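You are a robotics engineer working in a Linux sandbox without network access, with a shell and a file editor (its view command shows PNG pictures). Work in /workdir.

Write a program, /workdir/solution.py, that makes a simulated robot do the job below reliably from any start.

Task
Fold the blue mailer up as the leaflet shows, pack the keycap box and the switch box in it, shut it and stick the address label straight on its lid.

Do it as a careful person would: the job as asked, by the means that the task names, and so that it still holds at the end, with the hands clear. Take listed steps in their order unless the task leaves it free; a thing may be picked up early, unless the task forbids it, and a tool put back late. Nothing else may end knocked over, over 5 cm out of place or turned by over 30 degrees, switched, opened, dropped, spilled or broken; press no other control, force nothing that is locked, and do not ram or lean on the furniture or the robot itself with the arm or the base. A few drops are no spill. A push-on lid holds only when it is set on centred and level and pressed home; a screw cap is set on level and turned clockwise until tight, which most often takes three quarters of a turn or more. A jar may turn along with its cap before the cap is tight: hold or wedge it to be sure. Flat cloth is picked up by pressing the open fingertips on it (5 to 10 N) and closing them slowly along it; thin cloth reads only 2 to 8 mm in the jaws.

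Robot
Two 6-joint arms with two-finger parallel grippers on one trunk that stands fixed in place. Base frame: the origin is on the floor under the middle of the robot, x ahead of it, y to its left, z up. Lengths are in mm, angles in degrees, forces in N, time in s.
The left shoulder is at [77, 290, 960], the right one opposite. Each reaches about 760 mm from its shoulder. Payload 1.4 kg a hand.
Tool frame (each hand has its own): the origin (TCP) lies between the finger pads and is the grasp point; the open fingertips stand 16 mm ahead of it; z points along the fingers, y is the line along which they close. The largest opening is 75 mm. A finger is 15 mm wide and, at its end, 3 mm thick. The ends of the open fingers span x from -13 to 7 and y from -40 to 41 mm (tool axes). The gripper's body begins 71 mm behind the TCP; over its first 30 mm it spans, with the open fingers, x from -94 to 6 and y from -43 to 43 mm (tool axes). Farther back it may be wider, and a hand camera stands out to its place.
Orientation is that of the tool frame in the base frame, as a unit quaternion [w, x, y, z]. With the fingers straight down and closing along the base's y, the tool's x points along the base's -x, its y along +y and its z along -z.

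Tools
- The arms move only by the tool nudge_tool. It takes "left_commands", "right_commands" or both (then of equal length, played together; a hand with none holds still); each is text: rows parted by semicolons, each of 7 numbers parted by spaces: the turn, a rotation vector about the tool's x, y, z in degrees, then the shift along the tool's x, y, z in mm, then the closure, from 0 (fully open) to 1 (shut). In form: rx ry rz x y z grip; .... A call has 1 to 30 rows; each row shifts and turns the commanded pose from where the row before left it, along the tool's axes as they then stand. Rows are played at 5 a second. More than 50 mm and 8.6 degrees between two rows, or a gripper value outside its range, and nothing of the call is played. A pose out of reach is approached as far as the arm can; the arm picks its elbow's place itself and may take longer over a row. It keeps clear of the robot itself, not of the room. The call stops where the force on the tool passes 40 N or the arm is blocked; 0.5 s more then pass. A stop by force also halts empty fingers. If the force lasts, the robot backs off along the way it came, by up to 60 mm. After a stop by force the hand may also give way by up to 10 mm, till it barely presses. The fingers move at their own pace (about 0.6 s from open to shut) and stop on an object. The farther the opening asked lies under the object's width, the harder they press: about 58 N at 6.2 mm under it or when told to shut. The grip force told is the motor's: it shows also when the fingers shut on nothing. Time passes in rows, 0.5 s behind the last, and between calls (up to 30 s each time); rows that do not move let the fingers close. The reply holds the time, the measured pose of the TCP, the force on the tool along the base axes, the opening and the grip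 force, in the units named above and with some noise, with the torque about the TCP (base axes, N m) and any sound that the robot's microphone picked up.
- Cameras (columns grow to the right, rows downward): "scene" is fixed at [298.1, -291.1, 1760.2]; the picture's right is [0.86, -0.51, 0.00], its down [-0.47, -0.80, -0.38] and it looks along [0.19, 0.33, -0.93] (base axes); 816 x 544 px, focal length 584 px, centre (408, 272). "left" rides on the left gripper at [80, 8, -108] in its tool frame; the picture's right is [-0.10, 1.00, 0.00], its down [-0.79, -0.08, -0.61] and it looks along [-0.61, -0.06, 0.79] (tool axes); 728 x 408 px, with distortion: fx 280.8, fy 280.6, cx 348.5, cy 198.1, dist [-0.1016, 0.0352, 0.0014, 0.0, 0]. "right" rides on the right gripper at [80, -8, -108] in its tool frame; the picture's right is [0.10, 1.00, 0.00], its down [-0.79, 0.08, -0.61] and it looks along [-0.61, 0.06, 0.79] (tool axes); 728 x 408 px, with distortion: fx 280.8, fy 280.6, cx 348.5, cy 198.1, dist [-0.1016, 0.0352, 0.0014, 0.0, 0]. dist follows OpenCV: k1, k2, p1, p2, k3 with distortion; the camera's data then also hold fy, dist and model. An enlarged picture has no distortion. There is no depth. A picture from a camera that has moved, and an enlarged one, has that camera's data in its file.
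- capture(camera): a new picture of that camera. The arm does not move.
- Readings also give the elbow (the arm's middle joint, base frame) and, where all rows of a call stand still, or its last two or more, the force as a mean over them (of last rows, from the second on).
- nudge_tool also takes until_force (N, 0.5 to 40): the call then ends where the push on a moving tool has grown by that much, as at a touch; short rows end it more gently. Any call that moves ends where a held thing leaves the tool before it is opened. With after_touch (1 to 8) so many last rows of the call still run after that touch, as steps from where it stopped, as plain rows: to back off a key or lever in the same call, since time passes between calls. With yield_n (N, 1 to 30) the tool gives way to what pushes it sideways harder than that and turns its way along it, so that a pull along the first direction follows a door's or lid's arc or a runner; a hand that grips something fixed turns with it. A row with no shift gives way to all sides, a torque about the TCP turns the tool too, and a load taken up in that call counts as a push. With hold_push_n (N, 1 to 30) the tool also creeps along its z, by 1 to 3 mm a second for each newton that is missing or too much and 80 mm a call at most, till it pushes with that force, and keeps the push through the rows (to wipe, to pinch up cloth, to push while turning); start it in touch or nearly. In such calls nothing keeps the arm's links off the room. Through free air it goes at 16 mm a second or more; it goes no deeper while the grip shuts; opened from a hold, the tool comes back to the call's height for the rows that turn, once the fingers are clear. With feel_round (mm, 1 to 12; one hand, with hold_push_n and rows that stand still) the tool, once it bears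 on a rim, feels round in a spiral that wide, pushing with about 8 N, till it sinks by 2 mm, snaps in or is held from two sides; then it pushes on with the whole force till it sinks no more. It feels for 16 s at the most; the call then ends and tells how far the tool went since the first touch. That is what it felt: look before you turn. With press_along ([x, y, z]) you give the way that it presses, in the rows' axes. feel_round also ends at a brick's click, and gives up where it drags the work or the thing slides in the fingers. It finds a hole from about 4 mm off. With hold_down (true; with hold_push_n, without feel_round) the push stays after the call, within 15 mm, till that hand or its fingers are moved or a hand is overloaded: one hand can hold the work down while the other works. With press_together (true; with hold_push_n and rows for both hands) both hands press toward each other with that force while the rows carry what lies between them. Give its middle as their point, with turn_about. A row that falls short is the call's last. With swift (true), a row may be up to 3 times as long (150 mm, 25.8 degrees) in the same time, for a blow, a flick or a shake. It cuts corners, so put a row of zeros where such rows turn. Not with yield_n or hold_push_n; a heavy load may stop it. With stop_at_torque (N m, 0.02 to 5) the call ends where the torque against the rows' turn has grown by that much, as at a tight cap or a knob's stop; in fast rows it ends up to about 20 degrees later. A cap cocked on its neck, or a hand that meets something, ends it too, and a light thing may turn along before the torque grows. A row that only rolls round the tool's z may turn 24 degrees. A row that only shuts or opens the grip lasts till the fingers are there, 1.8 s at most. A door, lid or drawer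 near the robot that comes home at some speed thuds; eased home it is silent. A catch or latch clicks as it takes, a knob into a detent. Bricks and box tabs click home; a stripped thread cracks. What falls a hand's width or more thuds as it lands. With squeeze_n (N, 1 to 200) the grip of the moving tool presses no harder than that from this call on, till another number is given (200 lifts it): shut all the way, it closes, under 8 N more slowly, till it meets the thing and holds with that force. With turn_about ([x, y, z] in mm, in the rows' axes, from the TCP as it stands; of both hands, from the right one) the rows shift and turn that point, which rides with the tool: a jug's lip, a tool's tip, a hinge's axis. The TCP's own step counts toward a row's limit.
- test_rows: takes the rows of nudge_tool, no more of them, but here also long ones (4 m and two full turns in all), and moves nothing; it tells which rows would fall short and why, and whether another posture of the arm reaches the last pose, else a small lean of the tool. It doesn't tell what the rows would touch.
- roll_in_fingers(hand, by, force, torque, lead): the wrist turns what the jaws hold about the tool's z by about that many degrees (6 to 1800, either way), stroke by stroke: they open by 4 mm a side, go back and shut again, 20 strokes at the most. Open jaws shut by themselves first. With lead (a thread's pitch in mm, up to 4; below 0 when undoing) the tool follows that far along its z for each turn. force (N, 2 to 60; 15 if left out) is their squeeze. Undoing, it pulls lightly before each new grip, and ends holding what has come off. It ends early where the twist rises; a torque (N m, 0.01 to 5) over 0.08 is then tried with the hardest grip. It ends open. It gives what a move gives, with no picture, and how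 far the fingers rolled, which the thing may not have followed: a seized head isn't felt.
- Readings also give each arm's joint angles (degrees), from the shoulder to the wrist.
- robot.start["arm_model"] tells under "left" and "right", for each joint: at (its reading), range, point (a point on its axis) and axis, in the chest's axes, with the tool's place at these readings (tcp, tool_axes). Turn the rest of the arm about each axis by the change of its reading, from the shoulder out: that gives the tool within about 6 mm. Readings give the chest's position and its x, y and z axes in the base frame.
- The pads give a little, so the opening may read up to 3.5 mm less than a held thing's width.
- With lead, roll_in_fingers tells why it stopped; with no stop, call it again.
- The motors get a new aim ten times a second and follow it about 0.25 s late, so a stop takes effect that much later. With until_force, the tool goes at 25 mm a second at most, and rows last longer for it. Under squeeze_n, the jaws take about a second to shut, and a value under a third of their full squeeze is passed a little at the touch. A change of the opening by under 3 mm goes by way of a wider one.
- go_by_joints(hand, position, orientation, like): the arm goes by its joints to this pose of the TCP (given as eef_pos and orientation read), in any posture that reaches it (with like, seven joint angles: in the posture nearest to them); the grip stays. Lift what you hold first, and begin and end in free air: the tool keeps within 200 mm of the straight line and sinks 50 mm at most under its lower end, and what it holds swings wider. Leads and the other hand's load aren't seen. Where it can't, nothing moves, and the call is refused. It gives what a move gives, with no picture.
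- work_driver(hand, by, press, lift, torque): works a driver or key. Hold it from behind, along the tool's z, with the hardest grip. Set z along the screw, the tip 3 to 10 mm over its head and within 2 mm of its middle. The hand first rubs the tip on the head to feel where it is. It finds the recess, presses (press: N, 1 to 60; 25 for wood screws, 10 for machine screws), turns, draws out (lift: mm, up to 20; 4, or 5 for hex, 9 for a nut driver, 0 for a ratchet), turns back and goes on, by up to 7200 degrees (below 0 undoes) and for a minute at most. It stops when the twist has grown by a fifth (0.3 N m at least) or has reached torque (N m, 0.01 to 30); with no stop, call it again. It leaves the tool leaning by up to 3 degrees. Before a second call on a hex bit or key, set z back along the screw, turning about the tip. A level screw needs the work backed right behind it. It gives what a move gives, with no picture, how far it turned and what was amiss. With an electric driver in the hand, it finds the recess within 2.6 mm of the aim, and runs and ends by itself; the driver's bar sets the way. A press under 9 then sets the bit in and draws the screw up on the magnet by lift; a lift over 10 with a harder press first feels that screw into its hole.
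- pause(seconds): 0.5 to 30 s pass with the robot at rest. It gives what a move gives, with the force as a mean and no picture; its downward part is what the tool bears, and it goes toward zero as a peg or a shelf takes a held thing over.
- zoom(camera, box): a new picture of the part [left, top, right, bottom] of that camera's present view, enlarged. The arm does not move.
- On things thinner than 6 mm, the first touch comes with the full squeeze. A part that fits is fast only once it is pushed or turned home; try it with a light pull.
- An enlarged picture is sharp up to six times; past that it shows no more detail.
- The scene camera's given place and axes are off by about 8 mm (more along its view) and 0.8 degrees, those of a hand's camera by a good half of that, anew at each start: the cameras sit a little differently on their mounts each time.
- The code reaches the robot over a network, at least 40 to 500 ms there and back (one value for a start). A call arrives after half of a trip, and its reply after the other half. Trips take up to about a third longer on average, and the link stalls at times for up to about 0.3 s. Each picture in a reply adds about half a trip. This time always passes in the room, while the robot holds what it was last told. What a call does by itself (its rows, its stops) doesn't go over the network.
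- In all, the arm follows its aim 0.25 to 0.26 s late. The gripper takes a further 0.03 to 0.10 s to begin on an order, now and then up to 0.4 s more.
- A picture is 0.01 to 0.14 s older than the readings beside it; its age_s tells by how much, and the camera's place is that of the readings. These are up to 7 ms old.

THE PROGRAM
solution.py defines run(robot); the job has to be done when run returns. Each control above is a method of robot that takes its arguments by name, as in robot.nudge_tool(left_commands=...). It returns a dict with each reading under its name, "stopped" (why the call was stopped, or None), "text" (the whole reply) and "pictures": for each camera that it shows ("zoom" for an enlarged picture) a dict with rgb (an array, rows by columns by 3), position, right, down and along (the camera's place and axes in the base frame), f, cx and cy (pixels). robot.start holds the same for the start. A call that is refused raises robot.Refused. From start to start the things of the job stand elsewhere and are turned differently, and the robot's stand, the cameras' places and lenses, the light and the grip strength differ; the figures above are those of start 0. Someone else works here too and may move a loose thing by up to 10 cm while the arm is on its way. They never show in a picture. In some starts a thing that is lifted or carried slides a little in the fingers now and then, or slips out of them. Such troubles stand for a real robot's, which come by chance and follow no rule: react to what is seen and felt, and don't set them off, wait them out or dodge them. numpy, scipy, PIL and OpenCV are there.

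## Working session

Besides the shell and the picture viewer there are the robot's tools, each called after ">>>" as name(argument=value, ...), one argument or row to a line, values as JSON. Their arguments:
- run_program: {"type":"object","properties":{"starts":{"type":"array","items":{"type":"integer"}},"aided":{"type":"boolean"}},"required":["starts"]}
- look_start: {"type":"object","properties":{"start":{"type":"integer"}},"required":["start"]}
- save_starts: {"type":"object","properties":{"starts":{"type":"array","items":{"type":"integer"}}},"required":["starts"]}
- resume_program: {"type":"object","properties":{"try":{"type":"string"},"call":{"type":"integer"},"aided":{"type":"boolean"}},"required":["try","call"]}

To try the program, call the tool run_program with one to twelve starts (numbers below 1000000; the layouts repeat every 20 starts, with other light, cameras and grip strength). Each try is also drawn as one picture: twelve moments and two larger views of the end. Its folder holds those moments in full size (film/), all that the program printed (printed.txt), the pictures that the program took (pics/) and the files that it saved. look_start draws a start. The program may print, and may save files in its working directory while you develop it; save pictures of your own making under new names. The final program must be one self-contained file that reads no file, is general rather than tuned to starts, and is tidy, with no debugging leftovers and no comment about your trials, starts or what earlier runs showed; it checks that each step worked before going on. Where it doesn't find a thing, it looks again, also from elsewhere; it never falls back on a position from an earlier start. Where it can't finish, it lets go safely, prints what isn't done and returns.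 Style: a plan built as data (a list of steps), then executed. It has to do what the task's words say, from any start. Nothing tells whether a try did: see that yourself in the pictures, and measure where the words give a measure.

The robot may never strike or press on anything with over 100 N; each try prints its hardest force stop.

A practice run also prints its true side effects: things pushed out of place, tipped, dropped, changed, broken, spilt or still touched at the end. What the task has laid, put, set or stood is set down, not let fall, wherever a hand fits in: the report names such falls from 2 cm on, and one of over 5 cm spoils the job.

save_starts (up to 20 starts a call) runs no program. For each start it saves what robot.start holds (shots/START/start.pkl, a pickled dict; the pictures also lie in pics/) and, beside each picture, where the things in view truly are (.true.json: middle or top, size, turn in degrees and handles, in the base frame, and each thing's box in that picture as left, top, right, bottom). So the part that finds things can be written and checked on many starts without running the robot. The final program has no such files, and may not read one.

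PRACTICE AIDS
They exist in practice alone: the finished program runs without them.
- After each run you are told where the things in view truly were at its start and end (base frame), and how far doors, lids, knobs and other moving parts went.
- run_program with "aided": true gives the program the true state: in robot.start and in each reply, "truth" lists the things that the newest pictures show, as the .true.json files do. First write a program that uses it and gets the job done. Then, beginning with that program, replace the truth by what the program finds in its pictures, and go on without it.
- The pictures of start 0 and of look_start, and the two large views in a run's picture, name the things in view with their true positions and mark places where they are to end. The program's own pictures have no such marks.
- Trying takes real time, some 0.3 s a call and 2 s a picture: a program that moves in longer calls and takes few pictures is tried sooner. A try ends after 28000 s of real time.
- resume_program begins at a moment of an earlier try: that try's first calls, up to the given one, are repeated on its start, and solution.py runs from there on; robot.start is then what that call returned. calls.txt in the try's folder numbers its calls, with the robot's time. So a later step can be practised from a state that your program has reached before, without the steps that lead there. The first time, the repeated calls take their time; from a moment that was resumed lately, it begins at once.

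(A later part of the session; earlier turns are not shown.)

>>> run_program(
  starts=[41,42,48,49,55,59,51,57,65,72,80,39],
  aided=true,
)

```text
start 41: the program ran to its end; ended at 1227 s after 593 calls; force stops 3, the hardest at 40 N; side effects: none; picture: runs/131_start41/film.png
truly, at the start (base frame, mm): blue mailer middle [301.0, 117.0, 741.0], turned -98.0 degrees; keycap box middle [474.0, 331.0, 748.0], turned 14.0 degrees; blue mailer inside top [305.0, 116.0, 743.0], turned -98.0 degrees; switch box middle [236.0, -167.0, 748.0], turned -58.0 degrees; address label middle [356.0, -173.0, 815.0], turned -61.0 degrees; blue mailer right wall top middle [281.0, -22.0, 741.0], turned to -0.0 degrees (shut 90.0, open 0.0); blue mailer right inner wall middle [277.0, -53.0, 741.0], turned to -0.0 degrees (shut 90.0, open 0.0); blue mailer right outer wall middle [285.0, 9.0, 741.0], turned to -0.0 degrees (shut 90.0, open 0.0); blue mailer left outer wall middle [316.0, 225.0, 741.0], turned to -0.0 degrees (shut 90.0, open 0.0); blue mailer left wall top middle [320.0, 257.0, 741.0], turned to -0.0 degrees (shut 90.0, open 0.0); blue mailer left back ear middle [391.0, 204.0, 741.0], turned to 0.0 degrees (shut 90.0, open 0.0); blue mailer left inner wall middle [325.0, 287.0, 741.0], turned to -0.0 degrees (shut 90.0, open 0.0); blue mailer right front ear middle [210.0, 30.0, 741.0], turned to -0.0 degrees (shut 90.0, open 0.0); blue mailer right back ear middle [364.0, 8.0, 741.0], turned to 0.0 degrees (shut 90.0, open 0.0); blue mailer left front ear middle [238.0, 226.0, 741.0], turned to -0.0 degrees (shut 90.0, open 0.0); label feeder middle [393.0, -152.0, 777.0], turned -61.0 degrees
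truly, at the end (base frame, mm): blue mailer middle [404.0, 77.0, 741.0], turned -60.0 degrees; address label middle [416.0, 56.0, 798.0], turned -60.0 degrees; red plug middle [293.0, 464.0, 748.0], turned 90.0 degrees; blue plug middle [341.0, 464.0, 748.0], turned 90.0 degrees; yellow plug middle [245.0, 488.0, 748.0], turned 90.0 degrees; chip heat sink middle [445.0, -395.0, 748.0], turned -90.0 degrees; processor middle [445.0, -465.0, 757.0], turned -90.0 degrees; green plug middle [197.0, 488.0, 748.0], turned 90.0 degrees; blue mailer left wall top middle [365.0, 143.0, 799.0], turned to 78.2 degrees (shut 90.0, open 0.0); label feeder middle [393.0, -152.0, 777.0], turned -61.0 degrees; blue mailer left outer wall middle [363.0, 146.0, 770.0], turned to 89.6 degrees (shut 90.0, open 0.0); blue mailer left inner wall middle [366.0, 140.0, 772.0], turned to 100.9 degrees (shut 90.0, open 0.0); blue mailer left lid wing middle [370.0, 135.0, 776.0], turned to 94.9 degrees (shut 90.0, open 0.0); blue mailer left front ear middle [339.0, 128.0, 769.0], turned to 89.5 degrees (shut 90.0, open 0.0); processor cooler middle [555.0, -465.0, 761.0], turned -90.0 degrees; cooler fan middle [555.0, -375.0, 747.0], turned -90.0 degrees
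truly, parts that move: blue mailer right wall top turns from 90 (shut) to 0 (open) degrees: -0 at the start, -0 to 86.7 on the way, 83.9 at the end; blue mailer right inner wall turns from 90 (shut) to 0 (open) degrees: -0 at the start, -0 to 110.4 on the way, 95.3 at the end; blue mailer right outer wall turns from 90 (shut) to 0 (open) degrees: -0 at the start, -7.7 to 90.9 on the way, 89.5 at the end; blue mailer left outer wall turns from 90 (shut) to 0 (open) degrees: -0 at the start, -0 to 92.6 on the way, 89.6 at the end; blue mailer left wall top turns from 90 (shut) to 0 (open) degrees: -0 at the start, -0 to 82.7 on the way, 78.2 at the end; blue mailer left back ear turns from 90 (shut) to 0 (open) degrees: 0 at the start, -1.3 to 149.5 on the way, 89.5 at the end; blue mailer left inner wall turns from 90 (shut) to 0 (open) degrees: -0 at the start, -0.1 to 113.4 on the way, 100.9 at the end; blue mailer right front ear turns from 90 (shut) to 0 (open) degrees: -0 at the start, -9.1 to 163.3 on the way, 89.4 at the end

start 42: the program ran to its end; ended at 504 s after 234 calls; force stops 0; side effects: post box flap is still touched; picture: runs/131_start42/film.png
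truly, at the start (base frame, mm): blue mailer middle [239.0, 103.0, 741.0], turned -79.0 degrees; keycap box middle [356.0, 335.0, 748.0], turned 178.0 degrees; blue mailer inside top [243.0, 104.0, 743.0], turned -79.0 degrees; switch box middle [217.0, -183.0, 748.0], turned 101.0 degrees; address label middle [354.0, -130.0, 815.0], turned -121.0 degrees; blue mailer left lid wing middle [376.0, 221.0, 741.0], turned to 0.0 degrees (shut 90.0, open 0.0); blue mailer left back ear middle [297.0, 215.0, 741.0], turned to 0.0 degrees (shut 90.0, open 0.0); blue mailer right inner wall middle [271.0, -66.0, 741.0], turned to -0.0 degrees (shut 90.0, open 0.0); blue mailer lid middle [393.0, 133.0, 741.0], turned to -0.0 degrees (shut 90.0, open 0.0); blue mailer right wall top middle [266.0, -35.0, 741.0], turned to -0.0 degrees (shut 90.0, open 0.0); blue mailer right outer wall middle [260.0, -4.0, 741.0], turned to -0.0 degrees (shut 90.0, open 0.0); blue mailer left wall top middle [212.0, 241.0, 741.0], turned to -0.0 degrees (shut 90.0, open 0.0); blue mailer left outer wall middle [218.0, 210.0, 741.0], turned to -0.0 degrees (shut 90.0, open 0.0); blue mailer back wall middle [317.0, 118.0, 741.0], turned to -0.0 degrees (shut 90.0, open 0.0); blue mailer left inner wall middle [207.0, 272.0, 741.0], turned to -0.0 degrees (shut 90.0, open 0.0); label feeder middle [390.0, -152.0, 777.0], turned -121.0 degrees
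truly, at the end (base frame, mm): blue mailer middle [199.0, 105.0, 742.0], turned -73.0 degrees; keycap box middle [400.0, 403.0, 748.0], turned -162.0 degrees; blue mailer inside top [203.0, 106.0, 743.0], turned -73.0 degrees; switch box middle [217.0, -183.0, 748.0], turned 101.0 degrees; address label middle [354.0, -130.0, 815.0], turned -121.0 degrees; blue mailer tuck flap middle [418.0, 173.0, 747.0], turned to 13.4 degrees (shut 90.0, open 0.0); blue mailer lid middle [348.0, 152.0, 742.0], turned to -0.9 degrees (shut 90.0, open 0.0); blue mailer right lid wing middle [375.0, 66.0, 742.0], turned to 0.6 degrees (shut 90.0, open 0.0); blue mailer left lid wing middle [322.0, 237.0, 742.0], turned to 0.3 degrees (shut 90.0, open 0.0); blue mailer back wall middle [275.0, 129.0, 742.0], turned to -0.0 degrees (shut 90.0, open 0.0); blue mailer right back ear middle [303.0, 34.0, 743.0], turned to 0.6 degrees (shut 90.0, open 0.0); blue mailer left back ear middle [244.0, 223.0, 742.0], turned to 0.4 degrees (shut 90.0, open 0.0); blue mailer right outer wall middle [232.0, 1.0, 742.0], turned to -0.0 degrees (shut 90.0, open 0.0); leaflet middle [666.0, 74.0, 873.0], turned -97.0 degrees; blue mailer right wall top middle [241.0, -29.0, 742.0], turned to 0.0 degrees (shut 90.0, open 0.0); blue mailer left outer wall middle [167.0, 209.0, 742.0], turned to -0.2 degrees (shut 90.0, open 0.0)
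truly, parts that move: blue mailer left lid wing turns from 90 (shut) to 0 (open) degrees: 0 at the start, 0 to 0.3 on the way, 0.3 at the end; blue mailer left back ear turns from 90 (shut) to 0 (open) degrees: 0 at the start, 0 to 0.4 on the way, 0.4 at the end; blue mailer right inner wall turns from 90 (shut) to 0 (open) degrees: -0 at the start, -0 to 0.1 on the way, 0.1 at the end; blue mailer lid turns from 90 (shut) to 0 (open) degrees: -0 at the start, -1.3 to 1.7 on the way, -0.9 at the end; blue mailer right wall top turns from 90 (shut) to 0 (open) degrees: -0 at the start, -0 to 0.2 on the way, 0 at the end; blue mailer right outer wall turns from 90 (shut) to 0 (open) degrees: -0 at the start, -0.2 to 0.7 on the way, -0 at the end; blue mailer left wall top turns from 90 (shut) to 0 (open) degrees: -0 at the start, -0 to 0.1 on the way, 0.1 at the end; blue mailer left outer wall turns from 90 (shut) to 0 (open) degrees: -0 at the start, -0.2 to 0.6 on the way, -0.2 at the end

start 48: the program ran to its end; ended at 847 s after 481 calls; force stops 1, the hardest at 40 N; side effects: post box lid is still touched; post box right dust is still touched; post box left side is still touched; picture: runs/131_start48/film.png
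truly, at the start (base frame, mm): blue mailer middle [345.0, 106.0, 741.0], turned -128.0 degrees; keycap box middle [542.0, 237.0, 748.0], turned 1.0 degrees; blue mailer inside top [348.0, 104.0, 743.0], turned -128.0 degrees; switch box middle [242.0, -207.0, 748.0], turned -69.0 degrees; address label middle [375.0, -178.0, 815.0], turned -120.0 degrees; blue mailer front wall middle [283.0, 154.0, 741.0], turned to 0.0 degrees (shut 90.0, open 0.0); blue mailer left front ear middle [345.0, 232.0, 741.0], turned to -0.0 degrees (shut 90.0, open 0.0); blue mailer right inner wall middle [240.0, -29.0, 741.0], turned to -0.0 degrees (shut 90.0, open 0.0); blue mailer right wall top middle [259.0, -5.0, 741.0], turned to -0.0 degrees (shut 90.0, open 0.0); blue mailer right front ear middle [223.0, 76.0, 741.0], turned to -0.0 degrees (shut 90.0, open 0.0); blue mailer right outer wall middle [278.0, 20.0, 741.0], turned to -0.0 degrees (shut 90.0, open 0.0); blue mailer right back ear middle [346.0, -20.0, 741.0], turned to 0.0 degrees (shut 90.0, open 0.0); blue mailer left outer wall middle [412.0, 192.0, 741.0], turned to -0.0 degrees (shut 90.0, open 0.0); blue mailer left wall top middle [432.0, 217.0, 741.0], turned to -0.0 degrees (shut 90.0, open 0.0); blue mailer back wall middle [408.0, 57.0, 741.0], turned to -0.0 degrees (shut 90.0, open 0.0); blue mailer right lid wing middle [414.0, -61.0, 741.0], turned to 0.0 degrees (shut 90.0, open 0.0)
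truly, at the end (base frame, mm): blue mailer middle [375.0, 78.0, 742.0], turned -88.0 degrees; keycap box middle [561.0, 312.0, 748.0], turned 2.0 degrees; blue mailer inside top [379.0, 78.0, 744.0], turned -88.0 degrees; switch box middle [251.0, -114.0, 748.0], turned -69.0 degrees; address label middle [375.0, -178.0, 815.0], turned -120.0 degrees; blue mailer left outer wall middle [372.0, 158.0, 771.0], turned to 89.7 degrees (shut 90.0, open 0.0); blue mailer left inner wall middle [372.0, 151.0, 773.0], turned to 103.9 degrees (shut 90.0, open 0.0); blue mailer right lid wing middle [417.0, -11.0, 849.0], turned to -2.0 degrees (shut 90.0, open 0.0); blue mailer left back ear middle [400.0, 156.0, 770.0], turned to 89.5 degrees (shut 90.0, open 0.0); blue mailer left front ear middle [342.0, 153.0, 770.0], turned to 89.5 degrees (shut 90.0, open 0.0); blue mailer lid middle [413.0, 79.0, 848.0], turned to 9.2 degrees (shut 90.0, open 0.0); blue mailer back wall middle [425.0, 79.0, 772.0], turned to 91.4 degrees (shut 90.0, open 0.0); blue mailer tuck flap middle [398.0, 78.0, 920.0], turned to 0.7 degrees (shut 90.0, open 0.0); blue mailer front wall middle [323.0, 76.0, 770.0], turned to 87.4 degrees (shut 90.0, open 0.0); blue mailer right back ear middle [406.0, 0.0, 770.0], turned to 84.7 degrees (shut 90.0, open 0.0); blue mailer left lid wing middle [410.0, 169.0, 849.0], turned to -0.3 degrees (shut 90.0, open 0.0)
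truly, parts that move: blue mailer front wall turns from 90 (shut) to 0 (open) degrees: 0 at the start, 0 to 148.6 on the way, 87.4 at the end; blue mailer left front ear turns from 90 (shut) to 0 (open) degrees: -0 at the start, -34.9 to 159.2 on the way, 89.5 at the end; blue mailer right inner wall turns from 90 (shut) to 0 (open) degrees: -0 at the start, -0 to 0.1 on the way, 0 at the end; blue mailer right wall top turns from 90 (shut) to 0 (open) degrees: -0 at the start, -0 to 0.7 on the way, 0.6 at the end; blue mailer right front ear turns from 90 (shut) to 0 (open) degrees: -0 at the start, -34.9 to 157.3 on the way, 90.6 at the end; blue mailer right outer wall turns from 90 (shut) to 0 (open) degrees: -0 at the start, -0.1 to 9.3 on the way, 9.2 at the end; blue mailer right back ear turns from 90 (shut) to 0 (open) degrees: 0 at the start, -6 to 147.4 on the way, 84.7 at the end; blue mailer left outer wall turns from 90 (shut) to 0 (open) degrees: -0 at the start, -0 to 90.8 on the way, 89.7 at the end

start 49: the program ran to its end; ended at 1295 s after 624 calls; force stops 0; side effects: none; picture: runs/131_start49/film.png
truly, at the start (base frame, mm): blue mailer middle [317.0, 11.0, 741.0], turned -77.0 degrees; keycap box middle [559.0, 189.0, 748.0], turned 117.0 degrees; blue mailer inside top [321.0, 12.0, 743.0], turned -77.0 degrees; switch box middle [251.0, -333.0, 748.0], turned 101.0 degrees; address label middle [383.0, -243.0, 815.0], turned -101.0 degrees; blue mailer left front ear middle [220.0, 90.0, 741.0], turned to -0.0 degrees (shut 90.0, open 0.0); blue mailer left outer wall middle [293.0, 117.0, 741.0], turned to -0.0 degrees (shut 90.0, open 0.0); blue mailer left wall top middle [286.0, 148.0, 741.0],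 turned to -0.0 degrees (shut 90.0, open 0.0); blue mailer front wall middle [241.0, -7.0, 741.0], turned to 0.0 degrees (shut 90.0, open 0.0); label feeder middle [425.0, -252.0, 777.0], turned -101.0 degrees; blue mailer left inner wall middle [279.0, 178.0, 741.0], turned to -0.0 degrees (shut 90.0, open 0.0); blue mailer right inner wall middle [355.0, -157.0, 741.0], turned to -0.0 degrees (shut 90.0, open 0.0); blue mailer right front ear middle [264.0, -103.0, 741.0], turned to -0.0 degrees (shut 90.0, open 0.0); blue mailer right wall top middle [348.0, -127.0, 741.0], turned to -0.0 degrees (shut 90.0, open 0.0); blue mailer left back ear middle [371.0, 124.0, 741.0], turned to 0.0 degrees (shut 90.0, open 0.0); blue mailer right outer wall middle [341.0, -96.0, 741.0], turned to -0.0 degrees (shut 90.0, open 0.0)
truly, at the end (base frame, mm): blue mailer middle [436.0, -21.0, 741.0], turned -81.0 degrees; keycap box middle [433.0, 18.0, 751.0], turned 99.0 degrees; blue mailer inside top [440.0, -21.0, 743.0], turned -81.0 degrees; switch box middle [447.0, -51.0, 751.0], turned -91.0 degrees; address label middle [368.0, -300.0, 815.0], turned -77.0 degrees; red plug middle [293.0, 314.0, 748.0], turned 90.0 degrees; label feeder middle [410.0, -291.0, 777.0], turned -77.0 degrees; blue plug middle [341.0, 314.0, 748.0], turned 90.0 degrees; yellow plug middle [245.0, 338.0, 748.0], turned 90.0 degrees; green plug middle [197.0, 338.0, 748.0], turned 90.0 degrees; chip heat sink middle [445.0, -545.0, 748.0], turned -90.0 degrees; processor middle [445.0, -615.0, 757.0], turned -90.0 degrees; processor rest middle [445.0, -615.0, 747.0], turned -90.0 degrees; blue mailer right lid wing middle [465.0, -85.0, 842.0], turned to 94.1 degrees (shut 90.0, open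 0.0); cooler fan middle [555.0, -525.0, 747.0], turned -90.0 degrees; blue mailer right wall top middle [448.0, -98.0, 799.0], turned to 88.0 degrees (shut 90.0, open 0.0)
truly, parts that move: blue mailer left front ear turns from 90 (shut) to 0 (open) degrees: -0 at the start, -21 to 163.8 on the way, 89.4 at the end; blue mailer left outer wall turns from 90 (shut) to 0 (open) degrees: -0 at the start, -0 to 91.6 on the way, 89.5 at the end; blue mailer left wall top turns from 90 (shut) to 0 (open) degrees: -0 at the start, -0 to 95.6 on the way, 94.7 at the end; blue mailer front wall turns from 90 (shut) to 0 (open) degrees: 0 at the start, 0 to 143.9 on the way, 86 at the end; blue mailer left inner wall turns from 90 (shut) to 0 (open) degrees: -0 at the start, -0 to 110.3 on the way, 84.6 at the end; blue mailer right inner wall turns from 90 (shut) to 0 (open) degrees: -0 at the start, -0 to 110.3 on the way, 91.3 at the end; blue mailer right front ear turns from 90 (shut) to 0 (open) degrees: -0 at the start, -21 to 163.7 on the way, 89.5 at the end; blue mailer right wall top turns from 90 (shut) to 0 (open) degrees: -0 at the start, -0 to 89.1 on the way, 88 at the end

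start 55: the program ran to its end; ended at 560 s after 271 calls; force stops 0; side effects: none; picture: runs/131_start55/film.png
truly, at the start (base frame, mm): blue mailer middle [294.0, 21.0, 741.0], turned -68.0 degrees; keycap box middle [425.0, 252.0, 748.0], turned 174.0 degrees; blue mailer inside top [298.0, 22.0, 743.0], turned -68.0 degrees; switch box middle [214.0, -161.0, 748.0], turned 29.0 degrees; address label middle [431.0, -185.0, 815.0], turned -96.0 degrees; blue mailer left back ear middle [329.0, 141.0, 741.0], turned to 0.0 degrees (shut 90.0, open 0.0); blue mailer right wall top middle [347.0, -110.0, 741.0], turned to -0.0 degrees (shut 90.0, open 0.0); blue mailer right outer wall middle [335.0, -80.0, 741.0], turned to -0.0 degrees (shut 90.0, open 0.0); blue mailer right inner wall middle [359.0, -139.0, 741.0], turned to -0.0 degrees (shut 90.0, open 0.0); blue mailer left outer wall middle [253.0, 122.0, 741.0], turned to -0.0 degrees (shut 90.0, open 0.0); blue mailer right front ear middle [259.0, -100.0, 741.0], turned to -0.0 degrees (shut 90.0, open 0.0); blue mailer left wall top middle [241.0, 151.0, 741.0], turned to -0.0 degrees (shut 90.0, open 0.0); blue mailer left inner wall middle [229.0, 180.0, 741.0], turned to -0.0 degrees (shut 90.0, open 0.0); blue mailer left lid wing middle [406.0, 163.0, 741.0], turned to 0.0 degrees (shut 90.0, open 0.0); blue mailer back wall middle [367.0, 50.0, 741.0], turned to -0.0 degrees (shut 90.0, open 0.0); blue mailer right back ear middle [403.0, -42.0, 741.0], turned to 0.0 degrees (shut 90.0, open 0.0)
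truly, at the end (base frame, mm): blue mailer middle [347.0, 89.0, 742.0], turned -99.0 degrees; keycap box middle [508.0, 252.0, 748.0], turned 180.0 degrees; blue mailer inside top [351.0, 89.0, 743.0], turned -99.0 degrees; switch box middle [347.0, -305.0, 748.0], turned 46.0 degrees; address label middle [431.0, -185.0, 815.0], turned -96.0 degrees; blue mailer right outer wall middle [330.0, -18.0, 742.0], turned to 0.2 degrees (shut 90.0, open 0.0); blue mailer right back ear middle [408.0, -21.0, 742.0], turned to 0.3 degrees (shut 90.0, open 0.0); blue mailer right front ear middle [270.0, 2.0, 766.0], turned to -3.2 degrees (shut 90.0, open 0.0); blue mailer right wall top middle [325.0, -50.0, 742.0], turned to -0.0 degrees (shut 90.0, open 0.0); blue mailer back wall middle [425.0, 77.0, 741.0], turned to 0.0 degrees (shut 90.0, open 0.0); blue mailer front wall middle [287.0, 99.0, 768.0], turned to 67.4 degrees (shut 90.0, open 0.0); blue mailer right inner wall middle [320.0, -80.0, 742.0], turned to 0.0 degrees (shut 90.0, open 0.0); blue mailer right lid wing middle [488.0, -24.0, 742.0], turned to 0.3 degrees (shut 90.0, open 0.0); blue mailer lid middle [502.0, 64.0, 742.0], turned to 0.0 degrees (shut 90.0, open 0.0); blue mailer left front ear middle [302.0, 197.0, 766.0], turned to -3.2 degrees (shut 90.0, open 0.0); blue mailer left back ear middle [440.0, 175.0, 742.0], turned to 0.6 degrees (shut 90.0, open 0.0)
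truly, parts that move: blue mailer left back ear turns from 90 (shut) to 0 (open) degrees: 0 at the start, 0 to 0.6 on the way, 0.6 at the end; blue mailer right wall top turns from 90 (shut) to 0 (open) degrees: -0 at the start, -0 to -0 on the way, -0 at the end; blue mailer right outer wall turns from 90 (shut) to 0 (open) degrees: -0 at the start, -0 to 0.7 on the way, 0.2 at the end; blue mailer right inner wall turns from 90 (shut) to 0 (open) degrees: -0 at the start, -0 to -0 on the way, 0 at the end; blue mailer left outer wall turns from 90 (shut) to 0 (open) degrees: -0 at the start, -0 to 0.3 on the way, 0 at the end; blue mailer right front ear turns from 90 (shut) to 0 (open) degrees: -0 at the start, -16.4 to 0.1 on the way, -3.2 at the end; blue mailer left wall top turns from 90 (shut) to 0 (open) degrees: -0 at the start, -0 to -0 on the way, 0 at the end; blue mailer left inner wall turns from 90 (shut) to 0 (open) degrees: -0 at the start, -0 to -0 on the way, 0 at the end

start 59: the program ran to its end; ended at 1083 s after 515 calls; force stops 0; side effects: none; picture: runs/131_start59/film.png
truly, at the start (base frame, mm): blue mailer middle [313.0, 106.0, 741.0], turned -77.0 degrees; keycap box middle [495.0, 354.0, 748.0], turned -173.0 degrees; blue mailer inside top [317.0, 107.0, 743.0], turned -77.0 degrees; switch box middle [224.0, -182.0, 748.0], turned 13.0 degrees; address label middle [410.0, -171.0, 815.0], turned -92.0 degrees; blue mailer right front ear middle [259.0, -8.0, 741.0], turned to -0.0 degrees (shut 90.0, open 0.0); blue mailer right wall top middle [344.0, -31.0, 741.0], turned to -0.0 degrees (shut 90.0, open 0.0); blue mailer right inner wall middle [351.0, -62.0, 741.0], turned to -0.0 degrees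 (shut 90.0, open 0.0); blue mailer right outer wall middle [337.0, 0.0, 741.0], turned to -0.0 degrees (shut 90.0, open 0.0); blue mailer left wall top middle [282.0, 243.0, 741.0], turned to -0.0 degrees (shut 90.0, open 0.0); blue mailer left outer wall middle [289.0, 212.0, 741.0], turned to -0.0 degrees (shut 90.0, open 0.0); blue mailer left back ear middle [367.0, 220.0, 741.0], turned to 0.0 degrees (shut 90.0, open 0.0); blue mailer left inner wall middle [275.0, 274.0, 741.0], turned to -0.0 degrees (shut 90.0, open 0.0); blue mailer front wall middle [236.0, 89.0, 741.0], turned to 0.0 degrees (shut 90.0, open 0.0); blue mailer right back ear middle [411.0, 27.0, 741.0], turned to 0.0 degrees (shut 90.0, open 0.0); blue mailer left front ear middle [216.0, 185.0, 741.0], turned to -0.0 degrees (shut 90.0, open 0.0)
truly, at the end (base frame, mm): blue mailer middle [464.0, 98.0, 741.0], turned -117.0 degrees; address label middle [444.0, 82.0, 797.0], turned -117.0 degrees; blue plug middle [341.0, 464.0, 748.0], turned 90.0 degrees; red plug middle [293.0, 464.0, 748.0], turned 90.0 degrees; chip heat sink middle [445.0, -395.0, 748.0], turned -90.0 degrees; processor middle [445.0, -465.0, 757.0], turned -90.0 degrees; yellow plug middle [245.0, 488.0, 748.0], turned 90.0 degrees; processor rest middle [445.0, -465.0, 747.0], turned -90.0 degrees; green plug middle [197.0, 488.0, 748.0], turned 90.0 degrees; label feeder middle [453.0, -173.0, 777.0], turned -92.0 degrees; processor cooler middle [555.0, -465.0, 761.0], turned -90.0 degrees; cooler fan middle [555.0, -375.0, 747.0], turned -90.0 degrees; blue mailer left wall top middle [499.0, 167.0, 799.0], turned to 86.3 degrees (shut 90.0, open 0.0); blue mailer left front ear middle [473.0, 180.0, 769.0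], turned to 89.4 degrees (shut 90.0, open 0.0); blue mailer left outer wall middle [500.0, 170.0, 770.0], turned to 89.5 degrees (shut 90.0, open 0.0); blue mailer left lid wing middle [495.0, 158.0, 776.0], turned to 94.6 degrees (shut 90.0, open 0.0)
truly, parts that move: blue mailer right front ear turns from 90 (shut) to 0 (open) degrees: -0 at the start, -27.9 to 161.7 on the way, 89.4 at the end; blue mailer right wall top turns from 90 (shut) to 0 (open) degrees: -0 at the start, -0 to 97.5 on the way, 84.8 at the end; blue mailer right inner wall turns from 90 (shut) to 0 (open) degrees: -0 at the start, -0 to 112.2 on the way, 94.4 at the end; blue mailer right outer wall turns from 90 (shut) to 0 (open) degrees: -0 at the start, -6.2 to 90.4 on the way, 89.5 at the end; blue mailer left wall top turns from 90 (shut) to 0 (open) degrees: -0 at the start, -0.3 to 97 on the way, 86.3 at the end; blue mailer left outer wall turns from 90 (shut) to 0 (open) degrees: -0 at the start, -0 to 90.9 on the way, 89.5 at the end; blue mailer left back ear turns from 90 (shut) to 0 (open) degrees: 0 at the start, -1 to 161 on the way, 89.4 at the end; blue mailer left inner wall turns from 90 (shut) to 0 (open) degrees: -0 at the start, -0.3 to 109.4 on the way, 93 at the end

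start 51: the program ran to its end; ended at 1047 s after 511 calls; force stops 0; side effects: none; picture: runs/131_start51/film.png
truly, at the start (base frame, mm): blue mailer middle [367.0, 11.0, 741.0], turned -82.0 degrees; keycap box middle [489.0, 293.0, 748.0], turned -103.0 degrees; blue mailer inside top [371.0, 11.0, 743.0], turned -82.0 degrees; switch box middle [364.0, -211.0, 750.0], turned 130.0 degrees; address label middle [470.0, -178.0, 815.0], turned -93.0 degrees; blue mailer right inner wall middle [390.0, -160.0, 741.0], turned to -0.0 degrees (shut 90.0, open 0.0); blue mailer left outer wall middle [353.0, 119.0, 741.0], turned to -0.0 degrees (shut 90.0, open 0.0); blue mailer left front ear middle [278.0, 99.0, 741.0], turned to -0.0 degrees (shut 90.0, open 0.0); blue mailer right wall top middle [386.0, -129.0, 742.0], turned to -0.0 degrees (shut 90.0, open 0.0); blue mailer left wall top middle [349.0, 150.0, 741.0], turned to 0.0 degrees (shut 90.0, open 0.0); blue mailer right outer wall middle [382.0, -97.0, 742.0], turned to 0.0 degrees (shut 90.0, open 0.0); blue mailer left inner wall middle [345.0, 181.0, 741.0], turned to 0.0 degrees (shut 90.0, open 0.0); blue mailer right front ear middle [304.0, -98.0, 741.0], turned to -0.0 degrees (shut 90.0, open 0.0); label feeder middle [513.0, -180.0, 777.0], turned -93.0 degrees; blue mailer front wall middle [290.0, 0.0, 741.0], turned to 0.0 degrees (shut 90.0, open 0.0); blue mailer left back ear middle [431.0, 119.0, 741.0], turned to 0.0 degrees (shut 90.0, open 0.0)
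truly, at the end (base frame, mm): blue mailer middle [434.0, 47.0, 741.0], turned -115.0 degrees; blue mailer inside top [437.0, 45.0, 743.0], turned -115.0 degrees; address label middle [418.0, 31.0, 798.0], turned -115.0 degrees; red plug middle [343.0, 414.0, 748.0], turned 90.0 degrees; yellow plug middle [295.0, 438.0, 748.0], turned 90.0 degrees; blue plug middle [391.0, 414.0, 748.0], turned 90.0 degrees; green plug middle [247.0, 438.0, 748.0], turned 90.0 degrees; chip heat sink middle [495.0, -445.0, 748.0], turned -90.0 degrees; processor middle [495.0, -515.0, 757.0], turned -90.0 degrees; processor rest middle [495.0, -515.0, 747.0], turned -90.0 degrees; label feeder middle [513.0, -180.0, 777.0], turned -93.0 degrees; blue mailer left wall top middle [466.0, 117.0, 799.0], turned to 78.0 degrees (shut 90.0, open 0.0); blue mailer left front ear middle [440.0, 129.0, 769.0], turned to 89.4 degrees (shut 90.0, open 0.0); blue mailer left outer wall middle [468.0, 120.0, 770.0], turned to 89.6 degrees (shut 90.0, open 0.0); blue mailer left inner wall middle [465.0, 114.0, 772.0], turned to 101.1 degrees (shut 90.0, open 0.0); cooler fan middle [605.0, -425.0, 747.0], turned -90.0 degrees
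truly, parts that move: blue mailer right inner wall turns from 90 (shut) to 0 (open) degrees: -0 at the start, -0 to 110.5 on the way, 93.6 at the end; blue mailer left outer wall turns from 90 (shut) to 0 (open) degrees: -0 at the start, -0 to 90.8 on the way, 89.6 at the end; blue mailer left front ear turns from 90 (shut) to 0 (open) degrees: -0 at the start, -23.3 to 163 on the way, 89.4 at the end; blue mailer right wall top turns from 90 (shut) to 0 (open) degrees: -0 at the start, -0 to 97.5 on the way, 85.6 at the end; blue mailer left wall top turns from 90 (shut) to 0 (open) degrees: 0 at the start, 0 to 80 on the way, 78 at the end; blue mailer right outer wall turns from 90 (shut) to 0 (open) degrees: 0 at the start, -0.6 to 90.5 on the way, 89.5 at the end; blue mailer left inner wall turns from 90 (shut) to 0 (open) degrees: 0 at the start, 0 to 110.5 on the way, 101.1 at the end; blue mailer right front ear turns from 90 (shut) to 0 (open) degrees: -0 at the start, -23.3 to 165.1 on the way, 89.4 at the end

start 57: the program ran to its end; ended at 1073 s after 505 calls; force stops 0; side effects: none; picture: runs/131_start57/film.png
truly, at the start (base frame, mm): blue mailer middle [391.0, -27.0, 741.0], turned -98.0 degrees; keycap box middle [557.0, 157.0, 748.0], turned 163.0 degrees; blue mailer inside top [395.0, -27.0, 743.0], turned -98.0 degrees; switch box middle [278.0, -253.0, 748.0], turned 6.0 degrees; address label middle [465.0, -260.0, 815.0], turned -75.0 degrees; blue mailer left front ear middle [328.0, 82.0, 741.0], turned to -0.0 degrees (shut 90.0, open 0.0); blue mailer right inner wall middle [368.0, -197.0, 741.0], turned to -0.0 degrees (shut 90.0, open 0.0); blue mailer right wall top middle [373.0, -166.0,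 741.0], turned to -0.0 degrees (shut 90.0, open 0.0); blue mailer left outer wall middle [406.0, 81.0, 741.0], turned to -0.0 degrees (shut 90.0, open 0.0); blue mailer left wall top middle [410.0, 113.0, 741.0], turned to -0.0 degrees (shut 90.0, open 0.0); blue mailer front wall middle [313.0, -16.0, 741.0], turned to 0.0 degrees (shut 90.0, open 0.0); blue mailer right outer wall middle [377.0, -135.0, 741.0], turned to -0.0 degrees (shut 90.0, open 0.0); blue mailer left inner wall middle [414.0, 144.0, 741.0], turned to -0.0 degrees (shut 90.0, open 0.0); blue mailer right front ear middle [301.0, -114.0, 741.0], turned to -0.0 degrees (shut 90.0, open 0.0); label feeder middle [506.0, -248.0, 777.0], turned -75.0 degrees; blue mailer right back ear middle [455.0, -135.0, 741.0], turned to 0.0 degrees (shut 90.0, open 0.0)
truly, at the end (base frame, mm): blue mailer middle [413.0, 40.0, 741.0], turned -63.0 degrees; address label middle [426.0, 14.0, 798.0], turned -64.0 degrees; yellow plug middle [295.0, 388.0, 748.0], turned 90.0 degrees; red plug middle [343.0, 364.0, 748.0], turned 90.0 degrees; green plug middle [247.0, 388.0, 748.0], turned 90.0 degrees; blue plug middle [391.0, 364.0, 748.0], turned 90.0 degrees; chip heat sink middle [495.0, -495.0, 748.0], turned -90.0 degrees; label feeder middle [506.0, -249.0, 777.0], turned -75.0 degrees; processor middle [495.0, -565.0, 757.0], turned -90.0 degrees; blue mailer left wall top middle [377.0, 108.0, 799.0], turned to 81.5 degrees (shut 90.0, open 0.0); processor rest middle [495.0, -565.0, 747.0], turned -90.0 degrees; blue mailer left outer wall middle [375.0, 111.0, 770.0], turned to 89.6 degrees (shut 90.0, open 0.0); blue mailer left inner wall middle [379.0, 105.0, 772.0], turned to 97.7 degrees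 (shut 90.0, open 0.0); blue mailer left lid wing middle [382.0, 102.0, 776.0], turned to 89.0 degrees (shut 90.0, open 0.0); blue mailer left front ear middle [350.0, 94.0, 770.0], turned to 89.4 degrees (shut 90.0, open 0.0); cooler fan middle [605.0, -475.0, 747.0], turned -90.0 degrees
truly, parts that move: blue mailer left front ear turns from 90 (shut) to 0 (open) degrees: -0 at the start, -15.2 to 162.4 on the way, 89.4 at the end; blue mailer right inner wall turns from 90 (shut) to 0 (open) degrees: -0 at the start, -0 to 110.2 on the way, 91.4 at the end; blue mailer right wall top turns from 90 (shut) to 0 (open) degrees: -0 at the start, -0 to 97.6 on the way, 87.9 at the end; blue mailer left outer wall turns from 90 (shut) to 0 (open) degrees: -0 at the start, -0.3 to 91.3 on the way, 89.6 at the end; blue mailer left wall top turns from 90 (shut) to 0 (open) degrees: -0 at the start, -0.1 to 87.2 on the way, 81.5 at the end; blue mailer front wall turns from 90 (shut) to 0 (open) degrees: 0 at the start, 0 to 142.1 on the way, 86.7 at the end; blue mailer right outer wall turns from 90 (shut) to 0 (open) degrees: -0 at the start, -0 to 90.5 on the way, 89.5 at the end; blue mailer left inner wall turns from 90 (shut) to 0 (open) degrees: -0 at the start, -0 to 110 on the way, 97.7 at the end

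start 65: the program ran to its end; ended at 892 s after 496 calls; force stops 0; side effects: none; picture: runs/131_start65/film.png
truly, at the start (base frame, mm): blue mailer middle [430.0, -76.0, 741.0], turned -67.0 degrees; keycap box middle [578.0, 202.0, 748.0], turned -137.0 degrees; blue mailer inside top [434.0, -74.0, 743.0], turned -67.0 degrees; switch box middle [422.0, -321.0, 748.0], turned -163.0 degrees; address label middle [590.0, -292.0, 815.0], turned -96.0 degrees; blue mailer left front ear middle [320.0, -16.0, 741.0], turned to -0.0 degrees (shut 90.0, open 0.0); blue mailer left inner wall middle [362.0, 82.0, 741.0], turned to -0.0 degrees (shut 90.0, open 0.0); blue mailer left wall top middle [374.0, 54.0, 741.0], turned to -0.0 degrees (shut 90.0, open 0.0); blue mailer right front ear middle [398.0, -197.0, 741.0], turned to -0.0 degrees (shut 90.0, open 0.0); blue mailer left outer wall middle [387.0, 24.0, 741.0], turned to -0.0 degrees (shut 90.0, open 0.0); blue mailer front wall middle [358.0, -107.0, 741.0], turned to 0.0 degrees (shut 90.0, open 0.0); blue mailer right outer wall middle [473.0, -176.0, 741.0], turned to -0.0 degrees (shut 90.0, open 0.0); blue mailer right wall top middle [486.0, -205.0, 741.0], turned to -0.0 degrees (shut 90.0, open 0.0); blue mailer right inner wall middle [498.0, -234.0, 741.0], turned to -0.0 degrees (shut 90.0, open 0.0); blue mailer left back ear middle [462.0, 46.0, 741.0], turned to 0.0 degrees (shut 90.0, open 0.0); blue mailer right back ear middle [540.0, -136.0, 741.0], turned to 0.0 degrees (shut 90.0, open 0.0)
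truly, at the end (base frame, mm): blue mailer middle [386.0, 27.0, 741.0], turned -56.0 degrees; blue mailer inside top [389.0, 30.0, 743.0], turned -56.0 degrees; address label middle [400.0, 5.0, 798.0], turned -56.0 degrees; green plug middle [347.0, 338.0, 748.0], turned 90.0 degrees; yellow plug middle [395.0, 338.0, 748.0], turned 90.0 degrees; red plug middle [443.0, 314.0, 748.0], turned 90.0 degrees; blue plug middle [491.0, 314.0, 748.0], turned 90.0 degrees; blue mailer left wall top middle [343.0, 91.0, 799.0], turned to 82.9 degrees (shut 90.0, open 0.0); blue mailer left outer wall middle [341.0, 94.0, 770.0], turned to 89.5 degrees (shut 90.0, open 0.0); blue mailer left inner wall middle [345.0, 88.0, 772.0], turned to 96.3 degrees (shut 90.0, open 0.0); blue mailer left lid wing middle [349.0, 84.0, 776.0], turned to 94.3 degrees (shut 90.0, open 0.0); blue mailer left front ear middle [318.0, 75.0, 769.0], turned to 89.4 degrees (shut 90.0, open 0.0); label feeder middle [633.0, -296.0, 777.0], turned -96.0 degrees; chip heat sink middle [595.0, -545.0, 748.0], turned -90.0 degrees; blue mailer right front ear middle [405.0, -53.0, 769.0], turned to 89.4 degrees (shut 90.0, open 0.0); blue mailer right wall top middle [429.0, -36.0, 799.0], turned to 80.7 degrees (shut 90.0, open 0.0)
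truly, parts that move: blue mailer left front ear turns from 90 (shut) to 0 (open) degrees: -0 at the start, -22.5 to 162.1 on the way, 89.4 at the end; blue mailer left inner wall turns from 90 (shut) to 0 (open) degrees: -0 at the start, -0 to 109.6 on the way, 96.3 at the end; blue mailer left wall top turns from 90 (shut) to 0 (open) degrees: -0 at the start, -0.1 to 94.5 on the way, 82.9 at the end; blue mailer right front ear turns from 90 (shut) to 0 (open) degrees: -0 at the start, -22.5 to 165 on the way, 89.4 at the end; blue mailer left outer wall turns from 90 (shut) to 0 (open) degrees: -0 at the start, -0 to 91.1 on the way, 89.5 at the end; blue mailer front wall turns from 90 (shut) to 0 (open) degrees: 0 at the start, 0 to 144.5 on the way, 88.1 at the end; blue mailer right outer wall turns from 90 (shut) to 0 (open) degrees: -0 at the start, -0.1 to 90.5 on the way, 89.6 at the end; blue mailer right wall top turns from 90 (shut) to 0 (open) degrees: -0 at the start, -0 to 87.9 on the way, 80.7 at the end

start 72: the program ran to its end; ended at 994 s after 528 calls; force stops 2, the hardest at 40 N; side effects: none; picture: runs/131_start72/film.png
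truly, at the start (base frame, mm): blue mailer middle [474.0, 69.0, 741.0], turned -104.0 degrees; keycap box middle [702.0, 215.0, 748.0], turned -111.0 degrees; blue mailer inside top [478.0, 68.0, 743.0], turned -104.0 degrees; switch box middle [477.0, -209.0, 748.0], turned 69.0 degrees; address label middle [623.0, -270.0, 815.0], turned -67.0 degrees; green plug middle [347.0, 388.0, 748.0], turned 90.0 degrees; yellow plug middle [395.0, 388.0, 748.0], turned 90.0 degrees; red plug middle [443.0, 364.0, 748.0], turned 90.0 degrees; blue mailer right inner wall middle [432.0, -97.0, 741.0], turned to -0.0 degrees (shut 90.0, open 0.0); blue plug middle [491.0, 364.0, 748.0], turned 90.0 degrees; blue mailer right wall top middle [440.0, -67.0, 741.0], turned to -0.0 degrees (shut 90.0, open 0.0); blue mailer right front ear middle [375.0, -8.0, 741.0], turned to -0.0 degrees (shut 90.0, open 0.0); blue mailer right outer wall middle [447.0, -37.0, 741.0], turned to -0.0 degrees (shut 90.0, open 0.0); blue mailer right back ear middle [525.0, -46.0, 741.0], turned to 0.0 degrees (shut 90.0, open 0.0); blue mailer left front ear middle [424.0, 184.0, 741.0], turned to -0.0 degrees (shut 90.0, open 0.0); blue mailer front wall middle [398.0, 89.0, 741.0], turned to 0.0 degrees (shut 90.0, open 0.0)
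truly, at the end (base frame, mm): blue mailer middle [428.0, 78.0, 741.0], turned -60.0 degrees; address label middle [440.0, 57.0, 798.0], turned -62.0 degrees; green plug middle [347.0, 388.0, 748.0], turned 90.0 degrees; yellow plug middle [395.0, 388.0, 748.0], turned 90.0 degrees; red plug middle [443.0, 364.0, 748.0], turned 90.0 degrees; blue plug middle [491.0, 364.0, 748.0], turned 90.0 degrees; blue mailer left wall top middle [390.0, 145.0, 799.0], turned to 82.4 degrees (shut 90.0, open 0.0); blue mailer left outer wall middle [388.0, 148.0, 770.0], turned to 89.6 degrees (shut 90.0, open 0.0); blue mailer left inner wall middle [392.0, 142.0, 772.0], turned to 96.8 degrees (shut 90.0, open 0.0); blue mailer left lid wing middle [396.0, 137.0, 776.0], turned to 95.4 degrees (shut 90.0, open 0.0); blue mailer left front ear middle [363.0, 130.0, 770.0], turned to 89.5 degrees (shut 90.0, open 0.0); chip heat sink middle [595.0, -495.0, 748.0], turned -90.0 degrees; blue mailer lid middle [428.0, 78.0, 796.0], turned to 91.3 degrees (shut 90.0, open 0.0); processor middle [595.0, -565.0, 757.0], turned -90.0 degrees; blue mailer back wall middle [471.0, 103.0, 770.0], turned to 91.3 degrees (shut 90.0, open 0.0); processor rest middle [595.0, -565.0, 747.0], turned -90.0 degrees
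truly, parts that move: blue mailer right inner wall turns from 90 (shut) to 0 (open) degrees: -0 at the start, -0 to 111.4 on the way, 99.3 at the end; blue mailer right wall top turns from 90 (shut) to 0 (open) degrees: -0 at the start, -0 to 87 on the way, 79.8 at the end; blue mailer right front ear turns from 90 (shut) to 0 (open) degrees: -0 at the start, -26.8 to 163.3 on the way, 89.5 at the end; blue mailer right outer wall turns from 90 (shut) to 0 (open) degrees: -0 at the start, -0 to 90.4 on the way, 89.6 at the end; blue mailer right back ear turns from 90 (shut) to 0 (open) degrees: 0 at the start, -0.9 to 152.5 on the way, 89.4 at the end; blue mailer left front ear turns from 90 (shut) to 0 (open) degrees: -0 at the start, -26.8 to 164.1 on the way, 89.5 at the end; blue mailer front wall turns from 90 (shut) to 0 (open) degrees: 0 at the start, 0 to 145.9 on the way, 85.7 at the end; blue mailer left inner wall turns from 90 (shut) to 0 (open) degrees: -0 at the start, -0 to 110.3 on the way, 96.8 at the end

start 80: the program ran to its end; ended at 829 s after 464 calls; force stops 0; side effects: none; picture: runs/131_start80/film.png
truly, at the start (base frame, mm): blue mailer middle [442.0, 79.0, 741.0], turned -122.0 degrees; keycap box middle [621.0, 276.0, 748.0], turned -135.0 degrees; blue mailer inside top [445.0, 77.0, 743.0], turned -122.0 degrees; switch box middle [464.0, -206.0, 748.0], turned -98.0 degrees; address label middle [580.0, -156.0, 815.0], turned -110.0 degrees; blue mailer left front ear middle [429.0, 204.0, 741.0], turned to -0.0 degrees (shut 90.0, open 0.0); blue mailer front wall middle [375.0, 122.0, 741.0], turned to 0.0 degrees (shut 90.0, open 0.0); blue mailer left outer wall middle [500.0, 171.0, 741.0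], turned to -0.0 degrees (shut 90.0, open 0.0); blue mailer right front ear middle [323.0, 38.0, 741.0], turned to -0.0 degrees (shut 90.0, open 0.0); blue mailer left wall top middle [517.0, 198.0, 741.0], turned to -0.0 degrees (shut 90.0, open 0.0); blue mailer left inner wall middle [534.0, 224.0, 741.0], turned to -0.0 degrees (shut 90.0, open 0.0); blue mailer right outer wall middle [383.0, -13.0, 741.0], turned to -0.0 degrees (shut 90.0, open 0.0); red plug middle [443.0, 414.0, 748.0], turned 90.0 degrees; green plug middle [347.0, 438.0, 748.0], turned 90.0 degrees; yellow plug middle [395.0, 438.0, 748.0], turned 90.0 degrees; blue mailer left back ear middle [560.0, 121.0, 741.0], turned to 0.0 degrees (shut 90.0, open 0.0)
truly, at the end (base frame, mm): blue mailer middle [407.0, 77.0, 741.0], turned -56.0 degrees; address label middle [418.0, 63.0, 798.0], turned -56.0 degrees; green plug middle [347.0, 438.0, 748.0], turned 90.0 degrees; yellow plug middle [395.0, 438.0, 748.0], turned 90.0 degrees; red plug middle [443.0, 414.0, 748.0], turned 90.0 degrees; blue plug middle [491.0, 414.0, 748.0], turned 90.0 degrees; blue mailer left wall top middle [364.0, 141.0, 799.0], turned to 84.5 degrees (shut 90.0, open 0.0); blue mailer left outer wall middle [362.0, 144.0, 770.0], turned to 89.5 degrees (shut 90.0, open 0.0); blue mailer left inner wall middle [366.0, 138.0, 771.0], turned to 94.7 degrees (shut 90.0, open 0.0); blue mailer left lid wing middle [370.0, 134.0, 776.0], turned to 91.7 degrees (shut 90.0, open 0.0); blue mailer left front ear middle [340.0, 125.0, 769.0], turned to 89.4 degrees (shut 90.0, open 0.0); chip heat sink middle [595.0, -445.0, 748.0], turned -90.0 degrees; blue mailer lid middle [408.0, 77.0, 796.0], turned to 91.4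 degrees (shut 90.0, open 0.0); blue mailer back wall middle [449.0, 105.0, 770.0], turned to 91.3 degrees (shut 90.0, open 0.0); processor middle [595.0, -515.0, 757.0], turned -90.0 degrees; blue mailer tuck flap middle [368.0, 50.0, 769.0], turned to 88.2 degrees (shut 90.0, open 0.0)
truly, parts that move: blue mailer left front ear turns from 90 (shut) to 0 (open) degrees: -0 at the start, -24.8 to 163.2 on the way, 89.4 at the end; blue mailer front wall turns from 90 (shut) to 0 (open) degrees: 0 at the start, 0 to 145.3 on the way, 89 at the end; blue mailer left outer wall turns from 90 (shut) to 0 (open) degrees: -0 at the start, -0 to 90.9 on the way, 89.5 at the end; blue mailer right front ear turns from 90 (shut) to 0 (open) degrees: -0 at the start, -24.8 to 164.4 on the way, 89.4 at the end; blue mailer left wall top turns from 90 (shut) to 0 (open) degrees: -0 at the start, -0.3 to 85.9 on the way, 84.5 at the end; blue mailer left inner wall turns from 90 (shut) to 0 (open) degrees: -0 at the start, -0.3 to 111.6 on the way, 94.7 at the end; blue mailer right outer wall turns from 90 (shut) to 0 (open) degrees: -0 at the start, -2.3 to 90.7 on the way, 89.6 at the end; blue mailer left back ear turns from 90 (shut) to 0 (open) degrees: 0 at the start, -1 to 154.4 on the way, 89.4 at the end

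start 39: the program ran to its end; ended at 1271 s after 620 calls; force stops 0; side effects: none; picture: runs/131_start39/film.png
truly, at the start (base frame, mm): blue mailer middle [313.0, 106.0, 741.0], turned -77.0 degrees; keycap box middle [495.0, 354.0, 748.0], turned -173.0 degrees; blue mailer inside top [317.0, 107.0, 743.0], turned -77.0 degrees; switch box middle [224.0, -182.0, 748.0], turned 13.0 degrees; address label middle [410.0, -171.0, 815.0], turned -92.0 degrees; blue mailer right front ear middle [259.0, -8.0, 741.0], turned to -0.0 degrees (shut 90.0, open 0.0); blue mailer left outer wall middle [289.0, 212.0, 741.0], turned to -0.0 degrees (shut 90.0, open 0.0); blue mailer left back ear middle [367.0, 220.0, 741.0], turned to 0.0 degrees (shut 90.0, open 0.0); blue mailer left wall top middle [282.0, 243.0, 741.0], turned to -0.0 degrees (shut 90.0, open 0.0); blue mailer left inner wall middle [275.0, 274.0, 741.0], turned to -0.0 degrees (shut 90.0, open 0.0); blue mailer right wall top middle [344.0, -31.0, 741.0], turned to -0.0 degrees (shut 90.0, open 0.0); blue mailer right outer wall middle [337.0, 0.0, 741.0], turned to -0.0 degrees (shut 90.0, open 0.0); blue mailer right inner wall middle [351.0, -62.0, 741.0], turned to -0.0 degrees (shut 90.0, open 0.0); blue mailer left front ear middle [216.0, 185.0, 741.0], turned to -0.0 degrees (shut 90.0, open 0.0); blue mailer left lid wing middle [446.0, 228.0, 741.0], turned to 0.0 degrees (shut 90.0, open 0.0); blue mailer back wall middle [390.0, 124.0, 741.0], turned to -0.0 degrees (shut 90.0, open 0.0)
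truly, at the end (base frame, mm): blue mailer middle [453.0, 85.0, 741.0], turned -119.0 degrees; address label middle [478.0, 236.0, 740.0], turned -8.0 degrees; blue mailer lid middle [453.0, 85.0, 796.0], turned to 91.4 degrees (shut 90.0, open 0.0); blue mailer right wall top middle [415.0, 18.0, 799.0], turned to 88.2 degrees (shut 90.0, open 0.0); blue mailer front wall middle [408.0, 110.0, 770.0], turned to 89.1 degrees (shut 90.0, open 0.0); blue mailer tuck flap middle [411.0, 109.0, 769.0], turned to 88.2 degrees (shut 90.0, open 0.0); blue mailer right lid wing middle [420.0, 26.0, 776.0], turned to 94.8 degrees (shut 90.0, open 0.0); blue mailer right front ear middle [390.0, 32.0, 769.0], turned to 89.4 degrees (shut 90.0, open 0.0); blue mailer right inner wall middle [417.0, 21.0, 771.0], turned to 91.1 degrees (shut 90.0, open 0.0); blue mailer left wall top middle [491.0, 152.0, 799.0], turned to 82.8 degrees (shut 90.0, open 0.0); blue mailer right outer wall middle [413.0, 15.0, 770.0], turned to 89.5 degrees (shut 90.0, open 0.0); blue mailer back wall middle [496.0, 60.0, 770.0], turned to 91.3 degrees (shut 90.0, open 0.0); blue mailer left inner wall middle [489.0, 149.0, 772.0], turned to 96.4 degrees (shut 90.0, open 0.0); blue mailer left outer wall middle [492.0, 155.0, 770.0], turned to 89.5 degrees (shut 90.0, open 0.0); red plug middle [293.0, 464.0, 748.0], turned 90.0 degrees; blue plug middle [341.0, 464.0, 748.0], turned 90.0 degrees
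truly, parts that move: blue mailer right front ear turns from 90 (shut) to 0 (open) degrees: -0 at the start, -26.3 to 165.2 on the way, 89.4 at the end; blue mailer left outer wall turns from 90 (shut) to 0 (open) degrees: -0 at the start, -0 to 90.9 on the way, 89.5 at the end; blue mailer left back ear turns from 90 (shut) to 0 (open) degrees: 0 at the start, -0.9 to 164.8 on the way, 89.4 at the end; blue mailer left wall top turns from 90 (shut) to 0 (open) degrees: -0 at the start, -0.3 to 86.1 on the way, 82.8 at the end; blue mailer left inner wall turns from 90 (shut) to 0 (open) degrees: -0 at the start, -0.3 to 111.7 on the way, 96.4 at the end; blue mailer right wall top turns from 90 (shut) to 0 (open) degrees: -0 at the start, -0.1 to 96.3 on the way, 88.2 at the end; blue mailer right outer wall turns from 90 (shut) to 0 (open) degrees: -0 at the start, -1.7 to 90.5 on the way, 89.5 at the end; blue mailer right inner wall turns from 90 (shut) to 0 (open) degrees: -0 at the start, -0.1 to 110.7 on the way, 91.1 at the end
```

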